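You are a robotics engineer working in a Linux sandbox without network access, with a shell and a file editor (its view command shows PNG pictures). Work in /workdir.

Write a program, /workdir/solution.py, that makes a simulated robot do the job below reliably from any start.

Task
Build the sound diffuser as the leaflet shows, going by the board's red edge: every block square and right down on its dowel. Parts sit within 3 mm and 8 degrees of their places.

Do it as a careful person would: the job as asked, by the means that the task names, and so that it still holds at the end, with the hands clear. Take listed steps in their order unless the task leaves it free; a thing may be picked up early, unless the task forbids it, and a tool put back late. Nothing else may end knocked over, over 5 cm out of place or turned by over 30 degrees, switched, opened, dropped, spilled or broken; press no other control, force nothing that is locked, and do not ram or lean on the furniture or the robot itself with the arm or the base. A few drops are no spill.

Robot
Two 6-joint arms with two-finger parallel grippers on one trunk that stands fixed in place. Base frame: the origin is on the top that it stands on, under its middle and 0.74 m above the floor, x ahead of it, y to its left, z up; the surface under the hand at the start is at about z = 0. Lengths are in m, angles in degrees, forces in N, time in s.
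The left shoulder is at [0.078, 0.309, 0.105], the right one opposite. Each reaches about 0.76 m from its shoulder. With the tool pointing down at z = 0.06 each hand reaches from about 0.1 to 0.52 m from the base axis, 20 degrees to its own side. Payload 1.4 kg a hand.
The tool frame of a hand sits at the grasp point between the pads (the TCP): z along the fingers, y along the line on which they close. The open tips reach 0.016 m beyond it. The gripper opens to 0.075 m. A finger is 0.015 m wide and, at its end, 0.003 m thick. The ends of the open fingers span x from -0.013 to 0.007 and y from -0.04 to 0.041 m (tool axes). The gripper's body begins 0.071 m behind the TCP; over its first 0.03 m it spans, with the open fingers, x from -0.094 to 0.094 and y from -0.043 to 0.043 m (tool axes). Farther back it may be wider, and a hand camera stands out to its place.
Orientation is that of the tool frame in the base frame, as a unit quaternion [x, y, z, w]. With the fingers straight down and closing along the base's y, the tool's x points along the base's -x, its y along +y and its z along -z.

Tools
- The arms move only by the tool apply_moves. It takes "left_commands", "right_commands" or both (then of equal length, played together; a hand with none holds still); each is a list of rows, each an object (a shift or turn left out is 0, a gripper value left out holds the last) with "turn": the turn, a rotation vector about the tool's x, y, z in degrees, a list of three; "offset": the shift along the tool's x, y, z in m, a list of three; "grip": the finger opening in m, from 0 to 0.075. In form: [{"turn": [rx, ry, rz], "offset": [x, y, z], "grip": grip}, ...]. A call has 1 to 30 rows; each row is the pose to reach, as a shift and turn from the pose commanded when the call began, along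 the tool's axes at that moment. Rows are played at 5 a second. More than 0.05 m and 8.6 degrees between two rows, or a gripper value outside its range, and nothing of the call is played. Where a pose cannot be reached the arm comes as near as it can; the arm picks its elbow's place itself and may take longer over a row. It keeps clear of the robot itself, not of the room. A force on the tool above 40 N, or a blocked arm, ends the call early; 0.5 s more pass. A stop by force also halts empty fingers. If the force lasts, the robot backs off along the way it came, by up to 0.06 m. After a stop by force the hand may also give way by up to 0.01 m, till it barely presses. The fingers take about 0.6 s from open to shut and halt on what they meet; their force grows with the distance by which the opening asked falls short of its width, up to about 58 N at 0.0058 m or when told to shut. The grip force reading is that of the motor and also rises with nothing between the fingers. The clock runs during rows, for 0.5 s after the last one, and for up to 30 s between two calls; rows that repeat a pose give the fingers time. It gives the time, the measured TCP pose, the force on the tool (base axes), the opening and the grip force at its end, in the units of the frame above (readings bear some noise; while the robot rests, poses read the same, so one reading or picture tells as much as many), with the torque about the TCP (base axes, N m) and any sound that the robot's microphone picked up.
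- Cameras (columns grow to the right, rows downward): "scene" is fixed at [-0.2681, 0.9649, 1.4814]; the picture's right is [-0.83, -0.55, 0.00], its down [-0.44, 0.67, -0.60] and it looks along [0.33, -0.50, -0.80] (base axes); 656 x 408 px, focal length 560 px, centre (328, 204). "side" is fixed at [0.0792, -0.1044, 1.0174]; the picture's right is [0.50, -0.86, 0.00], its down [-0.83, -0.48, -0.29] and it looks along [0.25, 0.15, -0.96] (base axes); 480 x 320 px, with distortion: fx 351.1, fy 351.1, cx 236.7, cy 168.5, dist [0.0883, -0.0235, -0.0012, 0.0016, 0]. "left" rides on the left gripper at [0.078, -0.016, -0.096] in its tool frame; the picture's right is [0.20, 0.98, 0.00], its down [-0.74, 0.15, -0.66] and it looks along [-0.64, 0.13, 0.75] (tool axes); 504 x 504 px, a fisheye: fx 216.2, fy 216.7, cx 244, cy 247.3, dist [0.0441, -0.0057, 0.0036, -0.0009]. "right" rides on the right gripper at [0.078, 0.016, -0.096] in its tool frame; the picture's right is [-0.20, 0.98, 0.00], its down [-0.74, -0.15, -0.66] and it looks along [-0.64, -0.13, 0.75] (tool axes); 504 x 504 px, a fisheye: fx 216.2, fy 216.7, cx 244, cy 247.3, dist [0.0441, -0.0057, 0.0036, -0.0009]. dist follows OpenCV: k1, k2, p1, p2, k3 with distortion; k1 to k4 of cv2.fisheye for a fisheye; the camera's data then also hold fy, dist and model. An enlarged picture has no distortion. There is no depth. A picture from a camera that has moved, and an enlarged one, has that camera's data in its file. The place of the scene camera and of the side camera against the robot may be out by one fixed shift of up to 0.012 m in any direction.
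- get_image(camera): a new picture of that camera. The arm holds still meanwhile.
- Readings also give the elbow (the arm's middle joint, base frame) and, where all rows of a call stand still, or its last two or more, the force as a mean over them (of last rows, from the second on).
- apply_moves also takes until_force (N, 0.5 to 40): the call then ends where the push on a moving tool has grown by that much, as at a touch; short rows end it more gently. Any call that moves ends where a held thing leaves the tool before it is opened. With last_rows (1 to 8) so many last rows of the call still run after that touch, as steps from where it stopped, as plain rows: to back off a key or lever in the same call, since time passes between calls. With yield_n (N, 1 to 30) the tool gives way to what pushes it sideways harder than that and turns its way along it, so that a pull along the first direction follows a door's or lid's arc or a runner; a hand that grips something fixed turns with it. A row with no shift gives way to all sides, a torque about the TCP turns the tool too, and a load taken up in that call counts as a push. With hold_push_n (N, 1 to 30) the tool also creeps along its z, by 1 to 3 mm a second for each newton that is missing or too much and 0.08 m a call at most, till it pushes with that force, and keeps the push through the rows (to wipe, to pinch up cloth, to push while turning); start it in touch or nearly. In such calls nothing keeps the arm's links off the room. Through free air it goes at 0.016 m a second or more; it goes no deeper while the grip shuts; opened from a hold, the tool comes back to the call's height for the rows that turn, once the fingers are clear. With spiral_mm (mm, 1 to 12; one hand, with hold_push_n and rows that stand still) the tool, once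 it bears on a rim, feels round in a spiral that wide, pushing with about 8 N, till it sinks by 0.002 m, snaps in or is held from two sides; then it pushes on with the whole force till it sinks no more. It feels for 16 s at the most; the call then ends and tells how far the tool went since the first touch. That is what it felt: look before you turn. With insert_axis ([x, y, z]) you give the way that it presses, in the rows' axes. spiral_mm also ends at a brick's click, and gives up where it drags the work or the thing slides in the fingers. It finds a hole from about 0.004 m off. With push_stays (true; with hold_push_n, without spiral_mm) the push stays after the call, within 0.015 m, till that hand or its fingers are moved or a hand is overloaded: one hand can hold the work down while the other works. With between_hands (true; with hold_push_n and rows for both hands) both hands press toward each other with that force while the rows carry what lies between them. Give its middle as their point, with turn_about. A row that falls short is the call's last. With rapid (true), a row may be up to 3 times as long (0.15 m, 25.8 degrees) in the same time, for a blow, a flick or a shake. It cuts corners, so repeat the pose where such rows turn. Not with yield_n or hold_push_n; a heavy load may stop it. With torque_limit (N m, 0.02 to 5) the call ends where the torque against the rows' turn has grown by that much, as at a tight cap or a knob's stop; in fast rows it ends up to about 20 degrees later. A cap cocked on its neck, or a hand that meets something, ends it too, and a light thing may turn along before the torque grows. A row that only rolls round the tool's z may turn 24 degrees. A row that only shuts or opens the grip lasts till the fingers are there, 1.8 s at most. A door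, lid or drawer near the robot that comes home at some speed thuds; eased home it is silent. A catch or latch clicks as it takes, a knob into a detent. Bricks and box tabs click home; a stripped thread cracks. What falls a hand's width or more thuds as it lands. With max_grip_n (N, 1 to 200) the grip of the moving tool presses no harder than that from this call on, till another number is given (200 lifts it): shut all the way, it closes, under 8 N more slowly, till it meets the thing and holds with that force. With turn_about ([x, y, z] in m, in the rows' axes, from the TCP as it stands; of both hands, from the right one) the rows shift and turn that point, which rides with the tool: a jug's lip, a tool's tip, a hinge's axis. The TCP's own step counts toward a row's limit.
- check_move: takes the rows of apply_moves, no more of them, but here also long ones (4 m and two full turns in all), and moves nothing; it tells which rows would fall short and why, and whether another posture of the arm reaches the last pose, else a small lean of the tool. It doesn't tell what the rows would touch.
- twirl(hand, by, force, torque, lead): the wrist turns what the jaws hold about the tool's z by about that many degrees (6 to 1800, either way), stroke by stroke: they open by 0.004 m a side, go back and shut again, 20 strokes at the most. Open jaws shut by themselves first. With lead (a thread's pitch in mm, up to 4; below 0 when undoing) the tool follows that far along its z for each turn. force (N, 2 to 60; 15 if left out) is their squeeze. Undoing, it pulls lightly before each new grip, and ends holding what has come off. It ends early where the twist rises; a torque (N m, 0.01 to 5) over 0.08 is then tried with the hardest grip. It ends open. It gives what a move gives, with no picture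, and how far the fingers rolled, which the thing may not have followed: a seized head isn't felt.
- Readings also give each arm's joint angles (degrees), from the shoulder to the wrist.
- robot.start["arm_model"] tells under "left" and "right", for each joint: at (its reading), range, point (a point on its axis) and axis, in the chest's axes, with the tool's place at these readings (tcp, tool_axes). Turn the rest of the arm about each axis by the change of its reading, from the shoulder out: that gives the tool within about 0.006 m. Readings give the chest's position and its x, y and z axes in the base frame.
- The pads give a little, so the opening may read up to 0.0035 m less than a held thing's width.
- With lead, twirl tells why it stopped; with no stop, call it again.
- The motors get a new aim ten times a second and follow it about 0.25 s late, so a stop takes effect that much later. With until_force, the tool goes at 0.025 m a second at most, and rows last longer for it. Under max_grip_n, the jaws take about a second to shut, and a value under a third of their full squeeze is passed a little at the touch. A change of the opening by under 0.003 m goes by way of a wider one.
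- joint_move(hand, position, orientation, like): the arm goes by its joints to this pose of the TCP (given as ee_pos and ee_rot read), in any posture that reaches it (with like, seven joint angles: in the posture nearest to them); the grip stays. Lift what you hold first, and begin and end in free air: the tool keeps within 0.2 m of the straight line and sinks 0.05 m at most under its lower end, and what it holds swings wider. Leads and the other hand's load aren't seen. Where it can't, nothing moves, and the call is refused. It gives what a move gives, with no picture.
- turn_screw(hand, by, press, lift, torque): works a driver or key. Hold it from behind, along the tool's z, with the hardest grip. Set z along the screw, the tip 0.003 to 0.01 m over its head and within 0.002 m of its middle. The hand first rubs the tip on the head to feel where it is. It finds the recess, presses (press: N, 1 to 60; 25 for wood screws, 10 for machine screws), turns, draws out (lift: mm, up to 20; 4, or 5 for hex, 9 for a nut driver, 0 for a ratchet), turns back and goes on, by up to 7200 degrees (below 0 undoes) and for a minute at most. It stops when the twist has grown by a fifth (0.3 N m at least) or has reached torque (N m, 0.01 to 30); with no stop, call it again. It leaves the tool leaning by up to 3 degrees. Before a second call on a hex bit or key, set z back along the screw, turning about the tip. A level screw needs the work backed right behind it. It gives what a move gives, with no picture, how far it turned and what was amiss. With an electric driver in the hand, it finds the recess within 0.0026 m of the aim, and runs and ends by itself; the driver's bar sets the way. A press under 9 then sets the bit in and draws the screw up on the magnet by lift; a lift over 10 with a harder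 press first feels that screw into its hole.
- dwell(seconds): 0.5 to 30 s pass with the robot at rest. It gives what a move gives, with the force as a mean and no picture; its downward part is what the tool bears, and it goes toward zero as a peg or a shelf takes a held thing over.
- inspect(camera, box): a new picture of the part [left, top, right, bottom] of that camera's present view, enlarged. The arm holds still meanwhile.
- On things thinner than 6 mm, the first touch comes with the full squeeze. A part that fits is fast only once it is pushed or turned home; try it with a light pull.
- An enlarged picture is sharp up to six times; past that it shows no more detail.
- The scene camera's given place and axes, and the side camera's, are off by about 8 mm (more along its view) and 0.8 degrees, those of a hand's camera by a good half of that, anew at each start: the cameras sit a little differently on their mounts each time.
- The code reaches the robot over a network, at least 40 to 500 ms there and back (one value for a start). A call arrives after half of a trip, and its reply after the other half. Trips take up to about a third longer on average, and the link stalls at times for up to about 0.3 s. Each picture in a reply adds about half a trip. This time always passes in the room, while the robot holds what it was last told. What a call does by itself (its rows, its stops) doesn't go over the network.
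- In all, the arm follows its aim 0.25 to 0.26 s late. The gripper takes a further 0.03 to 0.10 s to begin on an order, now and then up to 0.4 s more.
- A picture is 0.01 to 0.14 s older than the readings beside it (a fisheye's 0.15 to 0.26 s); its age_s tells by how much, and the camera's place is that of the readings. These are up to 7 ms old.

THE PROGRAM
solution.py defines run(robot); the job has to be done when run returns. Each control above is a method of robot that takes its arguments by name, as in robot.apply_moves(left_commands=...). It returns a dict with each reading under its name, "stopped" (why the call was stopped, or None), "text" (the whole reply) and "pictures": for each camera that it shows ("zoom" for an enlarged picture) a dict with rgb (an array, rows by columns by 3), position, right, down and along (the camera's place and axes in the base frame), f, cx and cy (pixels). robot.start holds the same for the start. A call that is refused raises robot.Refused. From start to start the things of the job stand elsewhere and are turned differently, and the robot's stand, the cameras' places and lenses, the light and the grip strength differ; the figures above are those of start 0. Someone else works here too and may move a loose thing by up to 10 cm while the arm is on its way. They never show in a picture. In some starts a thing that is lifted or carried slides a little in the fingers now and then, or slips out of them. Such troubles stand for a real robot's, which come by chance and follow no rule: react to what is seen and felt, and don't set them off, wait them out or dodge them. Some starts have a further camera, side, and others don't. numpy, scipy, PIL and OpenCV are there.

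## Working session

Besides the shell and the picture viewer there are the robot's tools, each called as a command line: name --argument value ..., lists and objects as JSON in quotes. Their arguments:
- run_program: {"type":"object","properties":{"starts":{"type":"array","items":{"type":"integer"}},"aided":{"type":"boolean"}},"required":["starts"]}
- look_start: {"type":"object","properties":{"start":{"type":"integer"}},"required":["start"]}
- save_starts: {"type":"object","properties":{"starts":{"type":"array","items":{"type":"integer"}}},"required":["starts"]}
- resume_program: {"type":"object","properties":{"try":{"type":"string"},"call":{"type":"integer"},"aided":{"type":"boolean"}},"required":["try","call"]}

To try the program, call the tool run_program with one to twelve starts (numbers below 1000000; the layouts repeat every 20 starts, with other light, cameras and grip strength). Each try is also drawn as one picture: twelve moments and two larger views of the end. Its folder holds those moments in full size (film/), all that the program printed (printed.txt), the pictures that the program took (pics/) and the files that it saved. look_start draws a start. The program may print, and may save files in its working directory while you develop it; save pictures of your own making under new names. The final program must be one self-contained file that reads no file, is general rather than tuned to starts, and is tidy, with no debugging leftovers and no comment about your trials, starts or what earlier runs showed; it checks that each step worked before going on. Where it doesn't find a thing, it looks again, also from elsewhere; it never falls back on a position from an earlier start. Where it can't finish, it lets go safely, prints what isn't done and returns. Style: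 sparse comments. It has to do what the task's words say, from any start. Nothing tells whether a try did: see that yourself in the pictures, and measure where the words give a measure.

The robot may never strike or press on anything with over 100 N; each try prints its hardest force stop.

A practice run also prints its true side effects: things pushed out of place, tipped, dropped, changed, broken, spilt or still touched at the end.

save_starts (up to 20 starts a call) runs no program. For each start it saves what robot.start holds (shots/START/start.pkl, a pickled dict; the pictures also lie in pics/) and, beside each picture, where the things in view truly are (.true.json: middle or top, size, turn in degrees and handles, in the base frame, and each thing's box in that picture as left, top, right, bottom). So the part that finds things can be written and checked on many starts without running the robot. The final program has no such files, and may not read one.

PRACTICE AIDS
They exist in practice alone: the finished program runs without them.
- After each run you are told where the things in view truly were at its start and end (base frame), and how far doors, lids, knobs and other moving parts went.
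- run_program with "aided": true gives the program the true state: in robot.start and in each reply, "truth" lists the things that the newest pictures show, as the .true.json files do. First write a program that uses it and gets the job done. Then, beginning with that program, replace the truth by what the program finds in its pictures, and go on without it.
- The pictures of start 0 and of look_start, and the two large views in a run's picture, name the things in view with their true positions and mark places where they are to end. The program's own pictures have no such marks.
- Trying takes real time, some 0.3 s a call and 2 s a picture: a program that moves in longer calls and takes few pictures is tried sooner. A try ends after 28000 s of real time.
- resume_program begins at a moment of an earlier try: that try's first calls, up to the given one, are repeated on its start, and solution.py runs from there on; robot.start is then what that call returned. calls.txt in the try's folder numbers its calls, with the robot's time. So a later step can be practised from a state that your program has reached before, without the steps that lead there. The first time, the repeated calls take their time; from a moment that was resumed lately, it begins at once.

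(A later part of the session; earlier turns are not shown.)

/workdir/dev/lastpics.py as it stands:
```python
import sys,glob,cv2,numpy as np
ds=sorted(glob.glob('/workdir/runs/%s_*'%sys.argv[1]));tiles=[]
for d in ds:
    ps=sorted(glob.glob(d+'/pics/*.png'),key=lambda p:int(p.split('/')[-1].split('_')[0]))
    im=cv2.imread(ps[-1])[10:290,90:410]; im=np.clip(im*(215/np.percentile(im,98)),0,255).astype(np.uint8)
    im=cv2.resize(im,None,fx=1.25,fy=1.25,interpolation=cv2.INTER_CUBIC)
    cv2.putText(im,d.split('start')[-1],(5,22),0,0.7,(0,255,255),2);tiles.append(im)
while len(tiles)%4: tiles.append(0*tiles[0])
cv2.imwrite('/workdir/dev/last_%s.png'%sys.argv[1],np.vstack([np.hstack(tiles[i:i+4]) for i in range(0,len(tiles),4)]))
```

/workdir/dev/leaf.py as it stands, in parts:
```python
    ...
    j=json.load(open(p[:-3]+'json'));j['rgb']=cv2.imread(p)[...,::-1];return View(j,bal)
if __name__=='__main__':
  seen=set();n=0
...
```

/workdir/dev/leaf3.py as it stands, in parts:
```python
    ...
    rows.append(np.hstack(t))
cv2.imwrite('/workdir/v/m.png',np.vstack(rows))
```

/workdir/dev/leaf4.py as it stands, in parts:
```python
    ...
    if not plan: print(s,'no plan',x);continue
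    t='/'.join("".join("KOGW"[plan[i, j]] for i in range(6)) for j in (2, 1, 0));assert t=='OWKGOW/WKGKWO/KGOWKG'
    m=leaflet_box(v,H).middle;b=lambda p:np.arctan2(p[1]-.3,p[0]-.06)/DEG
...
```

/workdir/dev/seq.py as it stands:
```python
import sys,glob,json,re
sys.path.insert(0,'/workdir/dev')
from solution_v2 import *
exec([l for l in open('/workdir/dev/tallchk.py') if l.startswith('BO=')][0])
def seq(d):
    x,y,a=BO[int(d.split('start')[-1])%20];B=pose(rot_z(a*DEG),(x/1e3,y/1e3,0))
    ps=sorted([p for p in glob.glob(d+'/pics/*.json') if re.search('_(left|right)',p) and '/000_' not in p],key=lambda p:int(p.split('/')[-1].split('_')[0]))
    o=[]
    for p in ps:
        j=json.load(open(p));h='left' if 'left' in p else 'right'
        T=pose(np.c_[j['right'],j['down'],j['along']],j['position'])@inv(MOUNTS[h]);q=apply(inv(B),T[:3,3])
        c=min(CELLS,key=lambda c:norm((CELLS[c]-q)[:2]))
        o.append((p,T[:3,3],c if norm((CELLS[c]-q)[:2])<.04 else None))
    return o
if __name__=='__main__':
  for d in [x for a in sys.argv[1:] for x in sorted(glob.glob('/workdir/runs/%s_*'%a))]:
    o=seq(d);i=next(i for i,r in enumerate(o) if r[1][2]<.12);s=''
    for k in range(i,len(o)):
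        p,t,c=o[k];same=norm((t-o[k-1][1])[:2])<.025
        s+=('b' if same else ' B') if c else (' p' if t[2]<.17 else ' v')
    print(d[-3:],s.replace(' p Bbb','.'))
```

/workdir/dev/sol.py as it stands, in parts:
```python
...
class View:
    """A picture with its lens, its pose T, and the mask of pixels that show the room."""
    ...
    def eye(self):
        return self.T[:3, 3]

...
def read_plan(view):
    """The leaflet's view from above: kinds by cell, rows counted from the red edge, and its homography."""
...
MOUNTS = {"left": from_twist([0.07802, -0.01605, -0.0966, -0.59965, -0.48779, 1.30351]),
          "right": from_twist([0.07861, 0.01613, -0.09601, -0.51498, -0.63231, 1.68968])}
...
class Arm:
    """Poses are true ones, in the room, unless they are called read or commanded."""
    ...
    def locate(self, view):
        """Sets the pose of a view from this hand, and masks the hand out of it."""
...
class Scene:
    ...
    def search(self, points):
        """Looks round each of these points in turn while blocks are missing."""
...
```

```bash
cd /workdir; python3 - <<'E'
import glob,re,numpy as np
np.set_printoptions(precision=1,suppress=True,linewidth=200)
num=lambda l:[float(x) for x in re.findall(r'-?\d+\.?\d*',l)]
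R=[]
for f in sorted(glob.glob('runs/02[2-8]*/dbg.txt')):
    for seg in re.split(r'\n(?=left |right )',open(f).read())[1:]:
        L=seg.split('\n');m=re.search(r'(\w+) (\w+) \[.*\((\d), (\d)\) (-?\d+) (-?\d+) merit',L[0])
        if not m: continue
        h=np.radians(int(m[5]));rot=lambda v:np.array([v[0]*np.cos(h)+v[1]*np.sin(h),-v[0]*np.sin(h)+v[1]*np.cos(h),v[2]])
        g=lambda k:[num(l) for l in L if l.startswith('    '+k)]
        dw,ho,be=g('dowel'),g('home'),g('between')
        if len(g('hover'))>1:
            k=[i for i,l in enumerate(L) if l.startswith('    hover')][1];first=L[:k]
            d=[l for l in first if re.match(r'    (between|dowel|home)',l)]
            print(f[13:-8],m[1],m[2],m[3],m[4],'tilt',m[6],[(l.split()[0],rot(num(l)).round(1).tolist()) for l in d],'again' if any('again' in l for l in first[:-2]) else '')
        elif dw: R.append((int(m[6]),*rot(dw[0]),*rot(ho[0])))
R=np.array(R)
for t in sorted(set(R[:,0])):
    x=R[R[:,0]==t,1:];print(t,len(x),'dowel',x[:,:3].mean(0),x[:,:3].std(0),'home',x[:,3:].mean(0),x[:,3:].std(0))
E
```

```text
t107 left long 2 1 tilt 38 [('between', [0.1, 0.5, 19.1]), ('dowel', [0.1, 0.3, 16.8]), ('home', [2.1, 0.5, 12.7])] again
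t107 right tall 3 0 tilt 38 [('between', [1.0, 0.0, 18.7]), ('dowel', [-0.2, -0.3, 17.7]), ('home', [13.1, -0.5, 10.0])] 
t107 left tall 0 1 tilt 30 [('between', [-0.8, 0.4, 18.9]), ('dowel', [-0.3, 0.4, 18.8]), ('home', [2.8, 0.5, 10.6])] 
t109 left tall 1 2 tilt 30 [('between', [-1.3, 0.8, 19.6]), ('dowel', [-0.7, 0.6, 19.1]), ('home', [0.3, -0.9, 11.4])] 
t60 right long 3 2 tilt 38 [('between', [-0.1, -0.6, 19.2]), ('dowel', [-0.2, -0.6, 18.1]), ('home', [1.3, 0.9, 9.3])] again
t60 right tall 4 1 tilt 38 [('between', [-1.0, 0.4, 18.0]), ('dowel', [-0.4, 0.5, 17.2]), ('home', [1.9, 2.2, 11.2])] again
t65 left long 2 1 tilt 38 [('between', [0.4, 0.1, 19.6]), ('dowel', [0.7, 0.1, 17.7]), ('home', [5.4, 2.2, 14.1])] again
t110 right tall 0 1 tilt 38 [('between', [-1.3, -0.4, 18.8]), ('dowel', [-0.8, 0.3, 18.7]), ('home', [2.2, 1.8, 11.1])] 
t111 right long 3 2 tilt 38 [('between', [0.4, -0.0, 20.4]), ('dowel', [-0.4, -0.7, 19.3]), ('home', [2.3, 0.3, 7.0])] again
t111 left tall 0 1 tilt 30 [('between', [-0.2, 0.1, 19.1]), ('dowel', [-0.3, 0.6, 19.0]), ('home', [-0.3, 0.0, 10.1])] 
t112 right long 5 0 tilt 38 [('between', [-0.5, -0.9, 18.7]), ('dowel', [0.8, 0.0, 18.7]), ('home', [5.7, 0.8, 8.3])] 
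t113 right tall 3 0 tilt 30 [('between', [0.3, 1.8, 19.4]), ('dowel', [-0.4, 1.3, 17.8]), ('home', [0.6, -1.4, 9.1])] 
t114 left tall 4 1 tilt 38 [('between', [-0.6, 0.6, 19.1]), ('dowel', [-0.4, -0.4, 17.8]), ('home', [7.8, -0.1, 3.6])] 
t117 right tall 3 0 tilt 38 [('between', [-0.3, -0.2, 20.3]), ('dowel', [0.5, -0.1, 20.8]), ('home', [2.7, 1.6, 10.5])] 
t118 left short 0 0 tilt -24 [('between', [0.1, -0.4, 18.3]), ('dowel', [-0.0, -0.8, 17.9]), ('home', [-0.3, 0.0, 10.4])] 
t119 right tall 5 2 tilt 30 [('between', [-0.0, -0.8, 18.1]), ('dowel', [0.7, -0.6, 18.1]), ('home', [1.8, 2.5, 10.7])] 
t122 left tall 0 1 tilt 38 [('between', [-1.6, 0.3, 19.5]), ('dowel', [0.2, -0.1, 18.3]), ('home', [0.1, -0.5, 10.7])] 
t122 left tall 4 1 tilt 38 [('between', [0.4, 1.1, 20.1]), ('dowel', [-0.5, 0.5, 17.9]), ('home', [0.6, 0.2, 10.6])] 
t123 right long 3 2 tilt 38 [('between', [-0.8, 0.0, 19.0]), ('dowel', [-0.9, -0.1, 17.2]), ('home', [2.8, 1.4, 9.0])] 
t128 left tall 3 0 tilt 25 [('between', [1.4, 0.6, 18.7]), ('dowel', [0.4, 0.6, 18.2]), ('home', [-0.3, -0.6, 10.7])] 
t158 right short 4 0 tilt 20 [('between', [0.6, -0.4, 19.6]), ('dowel', [0.8, 0.2, 18.1]), ('home', [2.1, 0.9, 9.8])] 
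t178 left short 0 0 tilt -24 [('between', [0.4, 0.6, 18.6]), ('dowel', [-0.3, 0.6, 18.7]), ('home', [-0.2, 0.1, 11.4])] 
t206 left medium 2 0 tilt 38 [('between', [0.8, 0.4, 19.5]), ('dowel', [0.3, 0.1, 19.5]), ('home', [0.0, 0.5, 10.5])] again
t207 right tall 3 0 tilt 38 [('between', [0.2, -1.3, 18.8]), ('dowel', [-0.2, -0.6, 18.1]), ('home', [10.7, -0.5, 8.9])] 
t207 left tall 1 2 tilt 38 [('between', [0.3, -1.0, 20.4]), ('dowel', [-0.5, -0.1, 18.3]), ('home', [3.7, -0.1, 11.2])] 
t208 left tall 0 1 tilt 30 [('between', [1.0, 1.3, 19.4]), ('dowel', [0.3, 0.8, 17.6]), ('home', [-0.5, 0.2, 10.4])] 
t218 right long 3 2 tilt 38 [('between', [0.3, -1.0, 18.9]), ('dowel', [-0.9, -0.3, 18.1]), ('home', [7.3, 0.9, 8.0])] again
t218 right tall 3 0 tilt 38 [('between', [-0.5, -0.2, 19.1])] again
t224 left tall 0 1 tilt 38 [('between', [-0.4, -1.7, 18.6]), ('dowel', [-0.2, -0.6, 18.0]), ('home', [2.0, 0.2, 10.6])] 
t314 left tall 4 1 tilt 38 [('between', [1.6, 1.2, 19.4]), ('dowel', [0.8, -0.4, 18.2]), ('home', [4.7, -0.5, 11.8])] 
-19.0 2 dowel [-0.3  0.1 17.9] [0.4 0.2 0.2] home [-0.4  0.2 -1.1] [0.1 0.1 0.1]
6.0 2 dowel [-0.5  0.6 18.9] [0.3 0.1 0.2] home [-0.2  0.1 -1.3] [0.4 0.3 0.2]
11.0 4 dowel [-0.   0.1 19.3] [0.1 0.5 0.3] home [ 0.2 -0.2 -0.8] [0.4 0.4 0.2]
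14.0 11 dowel [-0.1  0.  18.5] [0.5 0.3 0.8] home [ 0.1  0.1 -1. ] [0.4 0.2 0.5]
17.0 10 dowel [ 0.1  0.1 18. ] [0.5 0.4 1. ] home [-0.   0.1 -0.9] [0.4 0.3 1. ]
20.0 355 dowel [ 0.   0.1 18.5] [0.5 0.4 0.9] home [ 0.2 -0.1 -0.7] [0.5 0.4 0.4]
25.0 68 dowel [ 0.2 -0.  18.4] [0.5 0.4 0.9] home [ 0.2  0.1 -0.7] [0.6 0.5 0.5]
30.0 55 dowel [ 0.1 -0.  18.5] [0.5 0.5 0.9] home [ 0.7  0.  -0.6] [0.7 0.5 0.6]
38.0 87 dowel [ 0.1 -0.1 18.3] [0.5 0.5 1. ] home [ 0.9 -0.  -0.7] [1.2 0.5 0.4]
```

run_program --starts '[5000,5001,5002,5003,5004,5005,5006,5007,5008,5009]'

```text
start 5000: the program ran to its end; ended at 591 s after 387 calls; force stops 0; side effects: none; picture: runs/035_start5000/film.png
truly, at the start (base frame, m): diffuser board middle [0.317, 0.164, 0.018], turned -93.0 degrees; short diffuser block middle [0.299, 0.539, 0.019], turned 174.0 degrees; short diffuser block middle [0.292, -0.077, 0.019], turned -92.0 degrees; short diffuser block middle [0.284, 0.445, 0.019], turned -94.0 degrees; short diffuser block middle [0.294, -0.153, 0.019], turned -93.0 degrees; short diffuser block middle [0.288, 0.372, 0.019], turned -87.0 degrees; medium diffuser block middle [0.292, -0.226, 0.032], turned -91.0 degrees; medium diffuser block middle [0.357, 0.517, 0.032], turned -90.0 degrees; medium diffuser block middle [0.358, -0.084, 0.032], turned -166.0 degrees; medium diffuser block middle [0.36, 0.444, 0.032], turned -92.0 degrees; long diffuser block middle [0.368, -0.154, 0.044], turned -95.0 degrees; long diffuser block middle [0.357, 0.371, 0.044], turned -90.0 degrees; long diffuser block middle [0.378, -0.248, 0.044], turned 80.0 degrees; long diffuser block middle [0.431, 0.517, 0.044], turned -93.0 degrees; tall diffuser block middle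 [0.44, -0.081, 0.057], turned -88.0 degrees; tall diffuser block middle [0.431, 0.446, 0.057], turned -88.0 degrees
truly, at the end (base frame, m): diffuser board middle [0.317, 0.164, 0.018], turned -93.0 degrees; short diffuser block middle [0.322, 0.143, 0.036], turned 177.0 degrees; short diffuser block middle [0.286, 0.268, 0.036], turned -93.0 degrees; short diffuser block middle [0.365, 0.182, 0.036], turned -92.0 degrees; short diffuser block middle [0.279, 0.104, 0.036], turned -2.0 degrees; short diffuser block middle [0.326, 0.225, 0.036], turned -92.0 degrees; medium diffuser block middle [0.318, 0.062, 0.049], turned -3.0 degrees; medium diffuser block middle [0.361, 0.101, 0.049], turned -92.0 degrees; medium diffuser block middle [0.369, 0.265, 0.049], turned -93.0 degrees; medium diffuser block middle [0.283, 0.186, 0.049], turned -93.0 degrees; long diffuser block middle [0.363, 0.142, 0.061], turned -3.0 degrees; long diffuser block middle [0.324, 0.184, 0.061], turned -92.0 degrees; long diffuser block middle [0.277, 0.064, 0.061], turned 88.0 degrees; long diffuser block middle [0.285, 0.227, 0.061], turned -93.0 degrees; tall diffuser block middle [0.32, 0.103, 0.074], turned -2.0 degrees; tall diffuser block middle [0.367, 0.224, 0.074], turned -92.0 degrees

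start 5001: the program ran to its end; ended at 580 s after 359 calls; force stops 0; side effects: none; picture: runs/035_start5001/film.png
truly, at the start (base frame, m): diffuser board middle [0.291, 0.2, 0.018], turned -80.0 degrees; short diffuser block middle [0.237, 0.567, 0.019], turned -90.0 degrees; short diffuser block middle [0.219, -0.029, 0.019], turned -92.0 degrees; short diffuser block middle [0.234, 0.495, 0.019], turned -94.0 degrees; short diffuser block middle [0.221, -0.105, 0.019], turned -93.0 degrees; short diffuser block middle [0.238, 0.422, 0.019], turned -87.0 degrees; medium diffuser block middle [0.219, -0.178, 0.032], turned -91.0 degrees; medium diffuser block middle [0.307, 0.567, 0.032], turned -90.0 degrees; medium diffuser block middle [0.296, -0.031, 0.032], turned -94.0 degrees; medium diffuser block middle [0.31, 0.494, 0.032], turned -92.0 degrees; long diffuser block middle [0.295, -0.106, 0.044], turned -95.0 degrees; long diffuser block middle [0.307, 0.421, 0.044], turned -90.0 degrees; long diffuser block middle [0.291, -0.177, 0.044], turned -92.0 degrees; long diffuser block middle [0.381, 0.567, 0.044], turned -93.0 degrees; tall diffuser block middle [0.367, -0.033, 0.057], turned -88.0 degrees; tall diffuser block middle [0.381, 0.496, 0.057], turned -88.0 degrees
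truly, at the end (base frame, m): diffuser board middle [0.291, 0.2, 0.018], turned -80.0 degrees; short diffuser block middle [0.238, 0.295, 0.036], turned 101.0 degrees; short diffuser block middle [0.286, 0.262, 0.036], turned 10.0 degrees; short diffuser block middle [0.3, 0.181, 0.036], turned -170.0 degrees; short diffuser block middle [0.268, 0.134, 0.036], turned 10.0 degrees; short diffuser block middle [0.333, 0.229, 0.036], turned -79.0 degrees; medium diffuser block middle [0.315, 0.1, 0.049], turned 10.0 degrees; medium diffuser block middle [0.348, 0.148, 0.049], turned -79.0 degrees; medium diffuser block middle [0.319, 0.309, 0.049], turned -79.0 degrees; medium diffuser block middle [0.253, 0.214, 0.049], turned -80.0 degrees; long diffuser block middle [0.293, 0.221, 0.061], turned -80.0 degrees; long diffuser block middle [0.341, 0.189, 0.061], turned -79.0 degrees; long diffuser block middle [0.275, 0.093, 0.061], turned -80.0 degrees; long diffuser block middle [0.245, 0.254, 0.061], turned -80.0 degrees; tall diffuser block middle [0.26, 0.174, 0.074], turned -80.0 degrees; tall diffuser block middle [0.308, 0.141, 0.074], turned -80.0 degrees

start 5002: the program ran to its end; ended at 596 s after 370 calls; force stops 0; side effects: none; picture: runs/035_start5002/film.png
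truly, at the start (base frame, m): diffuser board middle [0.265, 0.16, 0.018], turned -83.0 degrees; short diffuser block middle [0.237, 0.567, 0.019], turned -90.0 degrees; short diffuser block middle [0.235, -0.075, 0.019], turned -90.0 degrees; short diffuser block middle [0.234, 0.495, 0.019], turned -94.0 degrees; short diffuser block middle [0.239, -0.151, 0.019], turned -91.0 degrees; short diffuser block middle [0.238, 0.422, 0.019], turned -87.0 degrees; medium diffuser block middle [0.239, -0.224, 0.032], turned -89.0 degrees; medium diffuser block middle [0.307, 0.567, 0.032], turned -90.0 degrees; medium diffuser block middle [0.311, -0.074, 0.032], turned -93.0 degrees; medium diffuser block middle [0.31, 0.494, 0.032], turned -92.0 degrees; long diffuser block middle [0.313, -0.149, 0.044], turned -93.0 degrees; long diffuser block middle [0.307, 0.421, 0.044], turned -90.0 degrees; long diffuser block middle [0.311, -0.221, 0.044], turned -90.0 degrees; long diffuser block middle [0.381, 0.567, 0.044], turned -93.0 degrees; tall diffuser block middle [0.383, -0.075, 0.057], turned -87.0 degrees; tall diffuser block middle [0.381, 0.496, 0.057], turned -88.0 degrees
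truly, at the end (base frame, m): diffuser board middle [0.265, 0.16, 0.018], turned -83.0 degrees; short diffuser block middle [0.218, 0.258, 0.036], turned 97.0 degrees; short diffuser block middle [0.264, 0.222, 0.036], turned 7.0 degrees; short diffuser block middle [0.273, 0.14, 0.036], turned -173.0 degrees; short diffuser block middle [0.237, 0.095, 0.036], turned 7.0 degrees; short diffuser block middle [0.309, 0.186, 0.036], turned -83.0 degrees; medium diffuser block middle [0.283, 0.059, 0.049], turned 7.0 degrees; medium diffuser block middle [0.319, 0.104, 0.049], turned -83.0 degrees; medium diffuser block middle [0.227, 0.176, 0.049], turned 6.0 degrees; medium diffuser block middle [0.3, 0.267, 0.049], turned -83.0 degrees; long diffuser block middle [0.314, 0.145, 0.061], turned 6.0 degrees; long diffuser block middle [0.268, 0.181, 0.061], turned -83.0 degrees; long diffuser block middle [0.242, 0.054, 0.061], turned -83.0 degrees; long diffuser block middle [0.223, 0.217, 0.061], turned -83.0 degrees; tall diffuser block middle [0.305, 0.226, 0.074], turned -83.0 degrees; tall diffuser block middle [0.278, 0.099, 0.074], turned -173.0 degrees

start 5003: the program ran to its end; ended at 188 s after 150 calls; force stops 0; side effects: none; picture: runs/035_start5003/film.png
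truly, at the start (base frame, m): diffuser board middle [0.359, 0.133, 0.018], turned 82.0 degrees; short diffuser block middle [0.287, 0.517, 0.019], turned -90.0 degrees; short diffuser block middle [0.283, -0.119, 0.019], turned -88.0 degrees; short diffuser block middle [0.284, 0.445, 0.019], turned -94.0 degrees; short diffuser block middle [0.289, -0.194, 0.019], turned -89.0 degrees; short diffuser block middle [0.288, 0.372, 0.019], turned -87.0 degrees; medium diffuser block middle [0.291, -0.267, 0.032], turned -87.0 degrees; medium diffuser block middle [0.357, 0.517, 0.032], turned -90.0 degrees; medium diffuser block middle [0.36, -0.115, 0.032], turned -91.0 degrees; medium diffuser block middle [0.36, 0.444, 0.032], turned -92.0 degrees; long diffuser block middle [0.354, -0.181, 0.044], turned 148.0 degrees; long diffuser block middle [0.357, 0.371, 0.044], turned -90.0 degrees; long diffuser block middle [0.364, -0.262, 0.044], turned -89.0 degrees; long diffuser block middle [0.431, 0.517, 0.044], turned -93.0 degrees; tall diffuser block middle [0.431, -0.114, 0.057], turned -85.0 degrees; tall diffuser block middle [0.431, 0.446, 0.057], turned -88.0 degrees
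truly, at the end (base frame, m): diffuser board middle [0.359, 0.133, 0.018], turned 82.0 degrees; short diffuser block middle [0.287, 0.517, 0.019], turned -90.0 degrees; short diffuser block middle [0.283, -0.119, 0.019], turned -88.0 degrees; short diffuser block middle [0.284, 0.445, 0.019], turned -94.0 degrees; short diffuser block middle [0.289, -0.194, 0.019], turned -89.0 degrees; short diffuser block middle [0.288, 0.372, 0.019], turned -87.0 degrees; medium diffuser block middle [0.291, -0.267, 0.032], turned -87.0 degrees; medium diffuser block middle [0.357, 0.517, 0.032], turned -90.0 degrees; medium diffuser block middle [0.36, -0.115, 0.032], turned -91.0 degrees; medium diffuser block middle [0.36, 0.444, 0.032], turned -92.0 degrees; long diffuser block middle [0.354, -0.181, 0.044], turned 148.0 degrees; long diffuser block middle [0.357, 0.371, 0.044], turned -90.0 degrees; long diffuser block middle [0.364, -0.262, 0.044], turned -89.0 degrees; long diffuser block middle [0.431, 0.517, 0.044], turned -93.0 degrees; tall diffuser block middle [0.431, -0.114, 0.057], turned -85.0 degrees; tall diffuser block middle [0.431, 0.446, 0.057], turned -88.0 degrees
Not done: the leaflet's plan could not be read. Dowels without their block (column, row from the red edge): [(0, 0), (0, 1), (0, 2), (1, 0), (1, 1), (1, 2), (2, 0), (2, 1), (2, 2), (3, 0), (3, 1), (3, 2), (4, 0), (4, 1), (4, 2), (5, 0), (5, 1), (5, 2)]

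start 5004: the program ran to its end; ended at 614 s after 368 calls; force stops 0; side effects: none; picture: runs/035_start5004/film.png
truly, at the start (base frame, m): diffuser board middle [0.236, 0.143, 0.018], turned -87.0 degrees; short diffuser block middle [0.191, 0.53, 0.019], turned -10.0 degrees; short diffuser block middle [0.184, -0.071, 0.019], turned -91.0 degrees; short diffuser block middle [0.184, 0.445, 0.019], turned -94.0 degrees; short diffuser block middle [0.187, -0.147, 0.019], turned -92.0 degrees; short diffuser block middle [0.188, 0.372, 0.019], turned -87.0 degrees; medium diffuser block middle [0.186, -0.219, 0.032], turned -90.0 degrees; medium diffuser block middle [0.257, 0.517, 0.032], turned -90.0 degrees; medium diffuser block middle [0.261, -0.071, 0.032], turned -93.0 degrees; medium diffuser block middle [0.26, 0.444, 0.032], turned -92.0 degrees; long diffuser block middle [0.26, -0.147, 0.044], turned -94.0 degrees; long diffuser block middle [0.257, 0.371, 0.044], turned -90.0 degrees; long diffuser block middle [0.257, -0.209, 0.044], turned 38.0 degrees; long diffuser block middle [0.331, 0.517, 0.044], turned -93.0 degrees; tall diffuser block middle [0.332, -0.073, 0.057], turned -88.0 degrees; tall diffuser block middle [0.331, 0.446, 0.057], turned -88.0 degrees
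truly, at the end (base frame, m): diffuser board middle [0.236, 0.143, 0.018], turned -87.0 degrees; short diffuser block middle [0.243, 0.123, 0.036], turned -177.0 degrees; short diffuser block middle [0.24, 0.205, 0.036], turned 3.0 degrees; short diffuser block middle [0.282, 0.166, 0.036], turned -176.0 degrees; short diffuser block middle [0.204, 0.08, 0.036], turned 3.0 degrees; short diffuser block middle [0.197, 0.244, 0.036], turned -177.0 degrees; medium diffuser block middle [0.246, 0.041, 0.049], turned 3.0 degrees; medium diffuser block middle [0.286, 0.084, 0.049], turned 93.0 degrees; medium diffuser block middle [0.2, 0.162, 0.049], turned 3.0 degrees; medium diffuser block middle [0.279, 0.248, 0.049], turned -87.0 degrees; long diffuser block middle [0.206, 0.039, 0.061], turned -88.0 degrees; long diffuser block middle [0.241, 0.164, 0.061], turned -87.0 degrees; long diffuser block middle [0.284, 0.125, 0.061], turned 92.0 degrees; long diffuser block middle [0.198, 0.203, 0.061], turned -88.0 degrees; tall diffuser block middle [0.237, 0.245, 0.074], turned -88.0 degrees; tall diffuser block middle [0.281, 0.207, 0.074], turned -87.0 degrees

start 5005: the program ran to its end; ended at 612 s after 378 calls; force stops 0; side effects: none; picture: runs/035_start5005/film.png
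truly, at the start (base frame, m): diffuser board middle [0.333, 0.176, 0.018], turned -74.0 degrees; short diffuser block middle [0.285, 0.567, 0.019], turned -90.0 degrees; short diffuser block middle [0.288, -0.053, 0.019], turned -1.0 degrees; short diffuser block middle [0.282, 0.495, 0.019], turned -93.0 degrees; short diffuser block middle [0.288, -0.14, 0.019], turned -89.0 degrees; short diffuser block middle [0.286, 0.422, 0.019], turned -87.0 degrees; medium diffuser block middle [0.291, -0.212, 0.032], turned -87.0 degrees; medium diffuser block middle [0.355, 0.568, 0.032], turned -89.0 degrees; medium diffuser block middle [0.358, -0.06, 0.032], turned -90.0 degrees; medium diffuser block middle [0.359, 0.495, 0.032], turned -92.0 degrees; long diffuser block middle [0.362, -0.135, 0.044], turned -91.0 degrees; long diffuser block middle [0.356, 0.422, 0.044], turned -90.0 degrees; long diffuser block middle [0.363, -0.206, 0.044], turned -88.0 degrees; long diffuser block middle [0.429, 0.567, 0.044], turned -93.0 degrees; tall diffuser block middle [0.429, -0.057, 0.057], turned -84.0 degrees; tall diffuser block middle [0.429, 0.497, 0.057], turned -87.0 degrees
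truly, at the end (base frame, m): diffuser board middle [0.333, 0.176, 0.018], turned -74.0 degrees; short diffuser block middle [0.344, 0.158, 0.036], turned -164.0 degrees; short diffuser block middle [0.271, 0.265, 0.036], turned 106.0 degrees; short diffuser block middle [0.372, 0.209, 0.036], turned -74.0 degrees; short diffuser block middle [0.316, 0.108, 0.036], turned -74.0 degrees; short diffuser block middle [0.322, 0.237, 0.036], turned -75.0 degrees; medium diffuser block middle [0.366, 0.079, 0.049], turned -74.0 degrees; medium diffuser block middle [0.395, 0.13, 0.049], turned -74.0 degrees; medium diffuser block middle [0.35, 0.287, 0.049], turned -74.0 degrees; medium diffuser block middle [0.294, 0.186, 0.049], turned -74.0 degrees; long diffuser block middle [0.333, 0.197, 0.061], turned 16.0 degrees; long diffuser block middle [0.383, 0.169, 0.061], turned -164.0 degrees; long diffuser block middle [0.327, 0.068, 0.061], turned -74.0 degrees; long diffuser block middle [0.283, 0.226, 0.061], turned -74.0 degrees; tall diffuser block middle [0.356, 0.119, 0.074], turned 16.0 degrees; tall diffuser block middle [0.305, 0.147, 0.074], turned -164.0 degrees

start 5006: the program ran to its end; ended at 675 s after 423 calls; force stops 0; side effects: none; picture: runs/035_start5006/film.png
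truly, at the start (base frame, m): diffuser board middle [0.308, 0.157, 0.018], turned -100.0 degrees; short diffuser block middle [0.287, 0.517, 0.019], turned -90.0 degrees; short diffuser block middle [0.284, -0.071, 0.019], turned -91.0 degrees; short diffuser block middle [0.284, 0.445, 0.019], turned -94.0 degrees; short diffuser block middle [0.287, -0.147, 0.019], turned -92.0 degrees; short diffuser block middle [0.288, 0.372, 0.019], turned -87.0 degrees; medium diffuser block middle [0.284, -0.232, 0.032], turned -123.0 degrees; medium diffuser block middle [0.357, 0.517, 0.032], turned -90.0 degrees; medium diffuser block middle [0.361, -0.071, 0.032], turned -93.0 degrees; medium diffuser block middle [0.36, 0.444, 0.032], turned -92.0 degrees; long diffuser block middle [0.36, -0.147, 0.044], turned -94.0 degrees; long diffuser block middle [0.357, 0.371, 0.044], turned -90.0 degrees; long diffuser block middle [0.358, -0.218, 0.044], turned -91.0 degrees; long diffuser block middle [0.431, 0.517, 0.044], turned -93.0 degrees; tall diffuser block middle [0.432, -0.073, 0.057], turned -88.0 degrees; tall diffuser block middle [0.431, 0.446, 0.057], turned -88.0 degrees
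truly, at the end (base frame, m): diffuser board middle [0.308, 0.157, 0.018], turned -100.0 degrees; short diffuser block middle [0.311, 0.136, 0.036], turned 171.0 degrees; short diffuser block middle [0.291, 0.264, 0.036], turned -10.0 degrees; short diffuser block middle [0.358, 0.169, 0.036], turned -99.0 degrees; short diffuser block middle [0.263, 0.102, 0.036], turned -100.0 degrees; short diffuser block middle [0.324, 0.217, 0.036], turned -100.0 degrees; medium diffuser block middle [0.297, 0.055, 0.049], turned -99.0 degrees; medium diffuser block middle [0.372, 0.25, 0.049], turned -100.0 degrees; medium diffuser block middle [0.277, 0.183, 0.049], turned -99.0 degrees; long diffuser block middle [0.257, 0.062, 0.061], turned -9.0 degrees; long diffuser block middle [0.318, 0.176, 0.061], turned -100.0 degrees; long diffuser block middle [0.351, 0.129, 0.061], turned -10.0 degrees; long diffuser block middle [0.284, 0.224, 0.061], turned -100.0 degrees; tall diffuser block middle [0.332, 0.257, 0.074], turned -99.0 degrees; tall diffuser block middle [0.365, 0.21, 0.074], turned -100.0 degrees; tall diffuser block middle [0.338, 0.049, 0.074], turned -10.0 degrees

start 5007: the program ran to its end; ended at 609 s after 368 calls; force stops 0; side effects: none; picture: runs/035_start5007/film.png
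truly, at the start (base frame, m): diffuser board middle [0.283, 0.202, 0.018], turned -96.0 degrees; short diffuser block middle [0.237, 0.567, 0.019], turned -90.0 degrees; short diffuser block middle [0.245, -0.046, 0.019], turned -91.0 degrees; short diffuser block middle [0.234, 0.495, 0.019], turned -94.0 degrees; short diffuser block middle [0.247, -0.122, 0.019], turned -93.0 degrees; short diffuser block middle [0.238, 0.422, 0.019], turned -87.0 degrees; medium diffuser block middle [0.259, -0.201, 0.032], turned 110.0 degrees; medium diffuser block middle [0.305, 0.585, 0.032], turned 176.0 degrees; medium diffuser block middle [0.321, -0.047, 0.032], turned -94.0 degrees; medium diffuser block middle [0.31, 0.494, 0.032], turned -92.0 degrees; long diffuser block middle [0.321, -0.122, 0.044], turned -94.0 degrees; long diffuser block middle [0.327, 0.413, 0.044], turned -172.0 degrees; long diffuser block middle [0.323, -0.208, 0.044], turned -130.0 degrees; long diffuser block middle [0.381, 0.567, 0.044], turned -93.0 degrees; tall diffuser block middle [0.393, -0.049, 0.057], turned -88.0 degrees; tall diffuser block middle [0.381, 0.496, 0.057], turned -88.0 degrees
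truly, at the end (base frame, m): diffuser board middle [0.283, 0.202, 0.018], turned -96.0 degrees; short diffuser block middle [0.259, 0.308, 0.036], turned 174.0 degrees; short diffuser block middle [0.296, 0.263, 0.036], turned -6.0 degrees; short diffuser block middle [0.286, 0.181, 0.036], turned 174.0 degrees; short diffuser block middle [0.241, 0.145, 0.036], turned -6.0 degrees; short diffuser block middle [0.332, 0.218, 0.036], turned -96.0 degrees; medium diffuser block middle [0.277, 0.1, 0.049], turned 174.0 degrees; medium diffuser block middle [0.323, 0.136, 0.049], turned 174.0 degrees; medium diffuser block middle [0.341, 0.299, 0.049], turned -96.0 degrees; medium diffuser block middle [0.25, 0.226, 0.049], turned -96.0 degrees; long diffuser block middle [0.291, 0.222, 0.061], turned -96.0 degrees; long diffuser block middle [0.237, 0.104, 0.061], turned 174.0 degrees; long diffuser block middle [0.327, 0.177, 0.061], turned -96.0 degrees; long diffuser block middle [0.255, 0.267, 0.061], turned -96.0 degrees; tall diffuser block middle [0.336, 0.258, 0.074], turned -6.0 degrees; tall diffuser block middle [0.282, 0.141, 0.074], turned -96.0 degrees

start 5008: the program ran to its end; ended at 653 s after 410 calls; force stops 0; side effects: none; picture: runs/035_start5008/film.png
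truly, at the start (base frame, m): diffuser board middle [0.27, 0.303, 0.018], turned -88.0 degrees; short diffuser block middle [0.237, 0.667, 0.019], turned -90.0 degrees; short diffuser block middle [0.235, 0.082, 0.019], turned -96.0 degrees; short diffuser block middle [0.234, 0.595, 0.019], turned -94.0 degrees; short diffuser block middle [0.232, 0.006, 0.019], turned -97.0 degrees; short diffuser block middle [0.238, 0.522, 0.019], turned -87.0 degrees; medium diffuser block middle [0.225, -0.066, 0.032], turned -95.0 degrees; medium diffuser block middle [0.321, 0.677, 0.032], turned -88.0 degrees; medium diffuser block middle [0.311, 0.076, 0.032], turned -98.0 degrees; medium diffuser block middle [0.31, 0.594, 0.032], turned -92.0 degrees; long diffuser block middle [0.305, 0.0, 0.044], turned -98.0 degrees; long diffuser block middle [0.307, 0.521, 0.044], turned -90.0 degrees; long diffuser block middle [0.297, -0.07, 0.044], turned -96.0 degrees; long diffuser block middle [0.381, 0.667, 0.044], turned -93.0 degrees; tall diffuser block middle [0.382, 0.068, 0.057], turned -92.0 degrees; tall diffuser block middle [0.381, 0.596, 0.057], turned -88.0 degrees
truly, at the end (base frame, m): diffuser board middle [0.27, 0.303, 0.018], turned -88.0 degrees; short diffuser block middle [0.231, 0.405, 0.036], turned -177.0 degrees; short diffuser block middle [0.277, 0.283, 0.036], turned 3.0 degrees; short diffuser block middle [0.237, 0.24, 0.036], turned -177.0 degrees; short diffuser block middle [0.316, 0.326, 0.036], turned -88.0 degrees; short diffuser block middle [0.273, 0.365, 0.036], turned -87.0 degrees; medium diffuser block middle [0.319, 0.244, 0.049], turned 2.0 degrees; medium diffuser block middle [0.234, 0.322, 0.049], turned 3.0 degrees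; medium diffuser block middle [0.313, 0.408, 0.049], turned -88.0 degrees; medium diffuser block middle [0.28, 0.201, 0.049], turned -87.0 degrees; long diffuser block middle [0.275, 0.324, 0.061], turned -88.0 degrees; long diffuser block middle [0.317, 0.285, 0.061], turned -87.0 degrees; long diffuser block middle [0.239, 0.199, 0.061], turned -88.0 degrees; long diffuser block middle [0.232, 0.363, 0.061], turned -88.0 degrees; tall diffuser block middle [0.272, 0.406, 0.074], turned -87.0 degrees; tall diffuser block middle [0.236, 0.282, 0.074], turned -87.0 degrees

start 5009: the program ran to its end; ended at 714 s after 417 calls; force stops 0; side effects: none; picture: runs/035_start5009/film.png
truly, at the start (base frame, m): diffuser board middle [0.27, 0.056, 0.018], turned -76.0 degrees; short diffuser block middle [0.237, 0.467, 0.019], turned -90.0 degrees; short diffuser block middle [0.23, -0.166, 0.019], turned -91.0 degrees; short diffuser block middle [0.234, 0.395, 0.019], turned -94.0 degrees; short diffuser block middle [0.232, -0.242, 0.019], turned -92.0 degrees; short diffuser block middle [0.238, 0.322, 0.019], turned -87.0 degrees; medium diffuser block middle [0.23, -0.314, 0.032], turned -90.0 degrees; medium diffuser block middle [0.307, 0.467, 0.032], turned -90.0 degrees; medium diffuser block middle [0.306, -0.167, 0.032], turned -94.0 degrees; medium diffuser block middle [0.31, 0.394, 0.032], turned -92.0 degrees; long diffuser block middle [0.306, -0.242, 0.044], turned -94.0 degrees; long diffuser block middle [0.307, 0.321, 0.044], turned -90.0 degrees; long diffuser block middle [0.303, -0.313, 0.044], turned -92.0 degrees; long diffuser block middle [0.381, 0.467, 0.044], turned -93.0 degrees; tall diffuser block middle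 [0.377, -0.169, 0.057], turned -88.0 degrees; tall diffuser block middle [0.381, 0.396, 0.057], turned -88.0 degrees
truly, at the end (base frame, m): diffuser board middle [0.27, 0.056, 0.018], turned -76.0 degrees; short diffuser block middle [0.261, 0.118, 0.036], turned -165.0 degrees; short diffuser block middle [0.251, -0.012, 0.036], turned -76.0 degrees; short diffuser block middle [0.281, 0.038, 0.036], turned -166.0 degrees; short diffuser block middle [0.211, 0.148, 0.036], turned 14.0 degrees; short diffuser block middle [0.31, 0.088, 0.036], turned -167.0 degrees; medium diffuser block middle [0.3, -0.041, 0.049], turned 15.0 degrees; medium diffuser block middle [0.291, 0.167, 0.049], turned -76.0 degrees; medium diffuser block middle [0.331, 0.009, 0.049], turned -76.0 degrees; medium diffuser block middle [0.231, 0.068, 0.049], turned -165.0 degrees; long diffuser block middle [0.221, 0.108, 0.061], turned 14.0 degrees; long diffuser block middle [0.321, 0.048, 0.061], turned -166.0 degrees; long diffuser block middle [0.261, -0.052, 0.061], turned -75.0 degrees; long diffuser block middle [0.271, 0.078, 0.061], turned -166.0 degrees; tall diffuser block middle [0.241, 0.028, 0.074], turned -75.0 degrees; tall diffuser block middle [0.251, 0.157, 0.074], turned -165.0 degrees
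```

```bash
cd /workdir; cat runs/035_*/printed.txt; python3 dev/seq.py 035; python3 dev/tallchk.py 035 | tail -10; python3 dev/lastpics.py 034; python3 dev/lastpics.py 035; python3 -c "
import cv2,numpy as np
cv2.imwrite('dev/s.png',cv2.resize(np.vstack([cv2.imread('dev/last_%s.png'%k) for k in('034','035')]),None,fx=.7,fy=.7,interpolation=cv2.INTER_AREA))"
```

```text
Not done: the leaflet's plan could not be read. Dowels without their block (column, row from the red edge): [(0, 0), (0, 1), (0, 2), (1, 0), (1, 1), (1, 2), (2, 0), (2, 1), (2, 2), (3, 0), (3, 1), (3, 2), (4, 0), (4, 1), (4, 2), (5, 0), (5, 1), (5, 2)]
000 .... p v v v.............. B B
001 .................. B B
002 .................. B B
000 view [0.91 0.95] tall: max 1.1 mm 0.9 deg, least support 0.82
001 view [0.9  0.93] tall: max 0.9 mm 1.5 deg, least support 0.90
002 view [0.93 0.94] tall: max 1.0 mm 0.8 deg, least support 0.81
003 view [0. 0.] tall: max 0.0 mm 0.0 deg, least support 0.00
004 view [0.93 0.97] tall: max 0.8 mm 0.8 deg, least support 0.81
005 view [0.95 0.94] tall: max 0.7 mm 0.7 deg, least support 0.85
006 view [0.96 0.97] tall: max 1.0 mm 0.9 deg, least support 0.74
007 view [0.94 0.95] tall: max 1.2 mm 0.9 deg, least support 0.82
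008 view [0.93 0.88] tall: max 1.2 mm 2.8 deg, least support 0.83
009 view [0.96 0.92] tall: max 0.6 mm 1.1 deg, least support 0.83
Traceback (most recent call last):
  File "/workdir/dev/seq.py", line 17, in <module>
    o=seq(d);i=next(i for i,r in enumerate(o) if r[1][2]<.12);s=''
               ~~~~^^^^^^^^^^^^^^^^^^^^^^^^^^^^^^^^^^^^^^^^^^
StopIteration
```

View /workdir/dev/s.png

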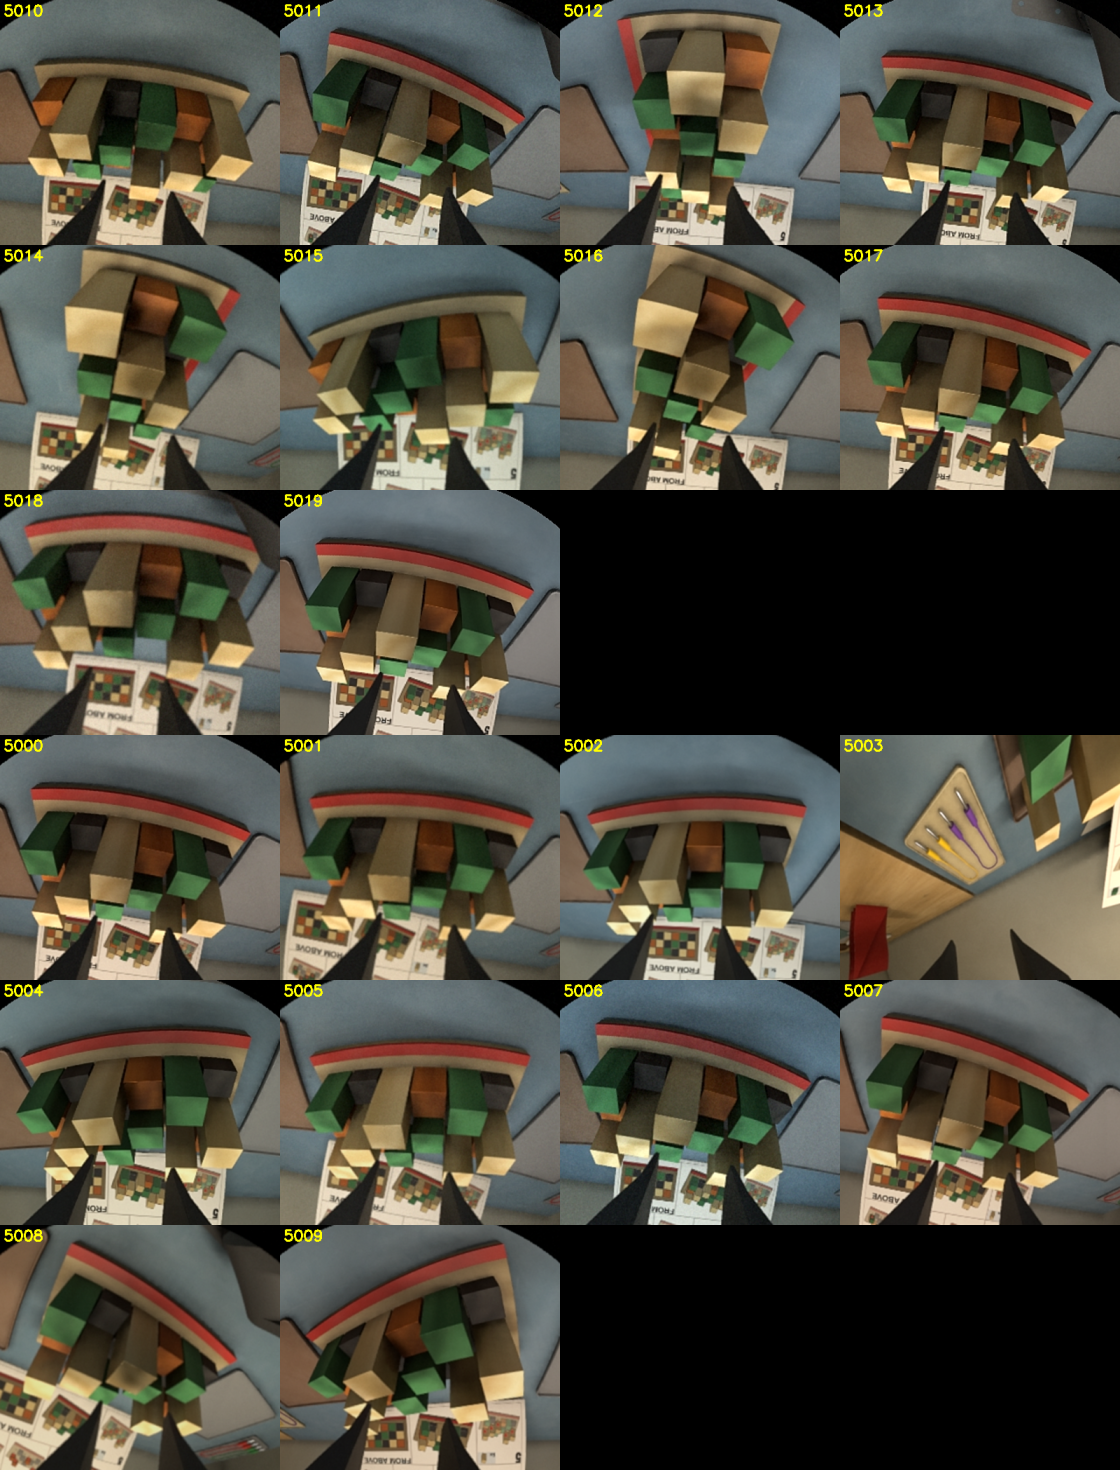

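```bash
cd /workdir; cat > dev/leaf5.py <<'E'
import sys,glob,json,pickle,types
sys.path.insert(0,'/workdir/dev')
from sol import *
def load(p):
    j=json.load(open(p[:-3]+'json'));j['rgb']=cv2.imread(p)[...,::-1];return View(j)
def txt(plan): return plan and '/'.join("".join("KOGW"[plan[i, j]] for i in range(6)) for j in (2, 1, 0)).replace('OWKGOW/WKGKWO/KGOWKG','ok')
def mask(v,h):
    a=Arm.__new__(Arm);a.hand=h;a.mount=MOUNTS[h].copy();a.drift=np.eye(4);a.errors=np.zeros(21);T=v.T;v.opening=.075;v.joints=np.zeros(6);a.locate(v);v.T=T;return v
if __name__=='__main__':
    ps=[p for p in sorted(glob.glob('/workdir/runs/035_start5003/pics/0*.png')) if '/000_' not in p][7:31];t=[]
    for p in ps:
        v=load(p);s=str(txt(read_plan(v)[0])) if 'zoom' in p else ''
        im=cv2.resize(v.rgb[::-1,::-1,::-1],(250,250),interpolation=cv2.INTER_AREA);cv2.putText(im,p.split('/')[-1][:-4]+' '+s,(3,15),0,.5,(0,255,255),1);t.append(im)
    cv2.imwrite('/workdir/v/m.png',np.vstack([np.hstack(t[i:i+6]) for i in range(0,24,6)]))
E
python3 dev/leaf5.py
```

```text
(no output)
```

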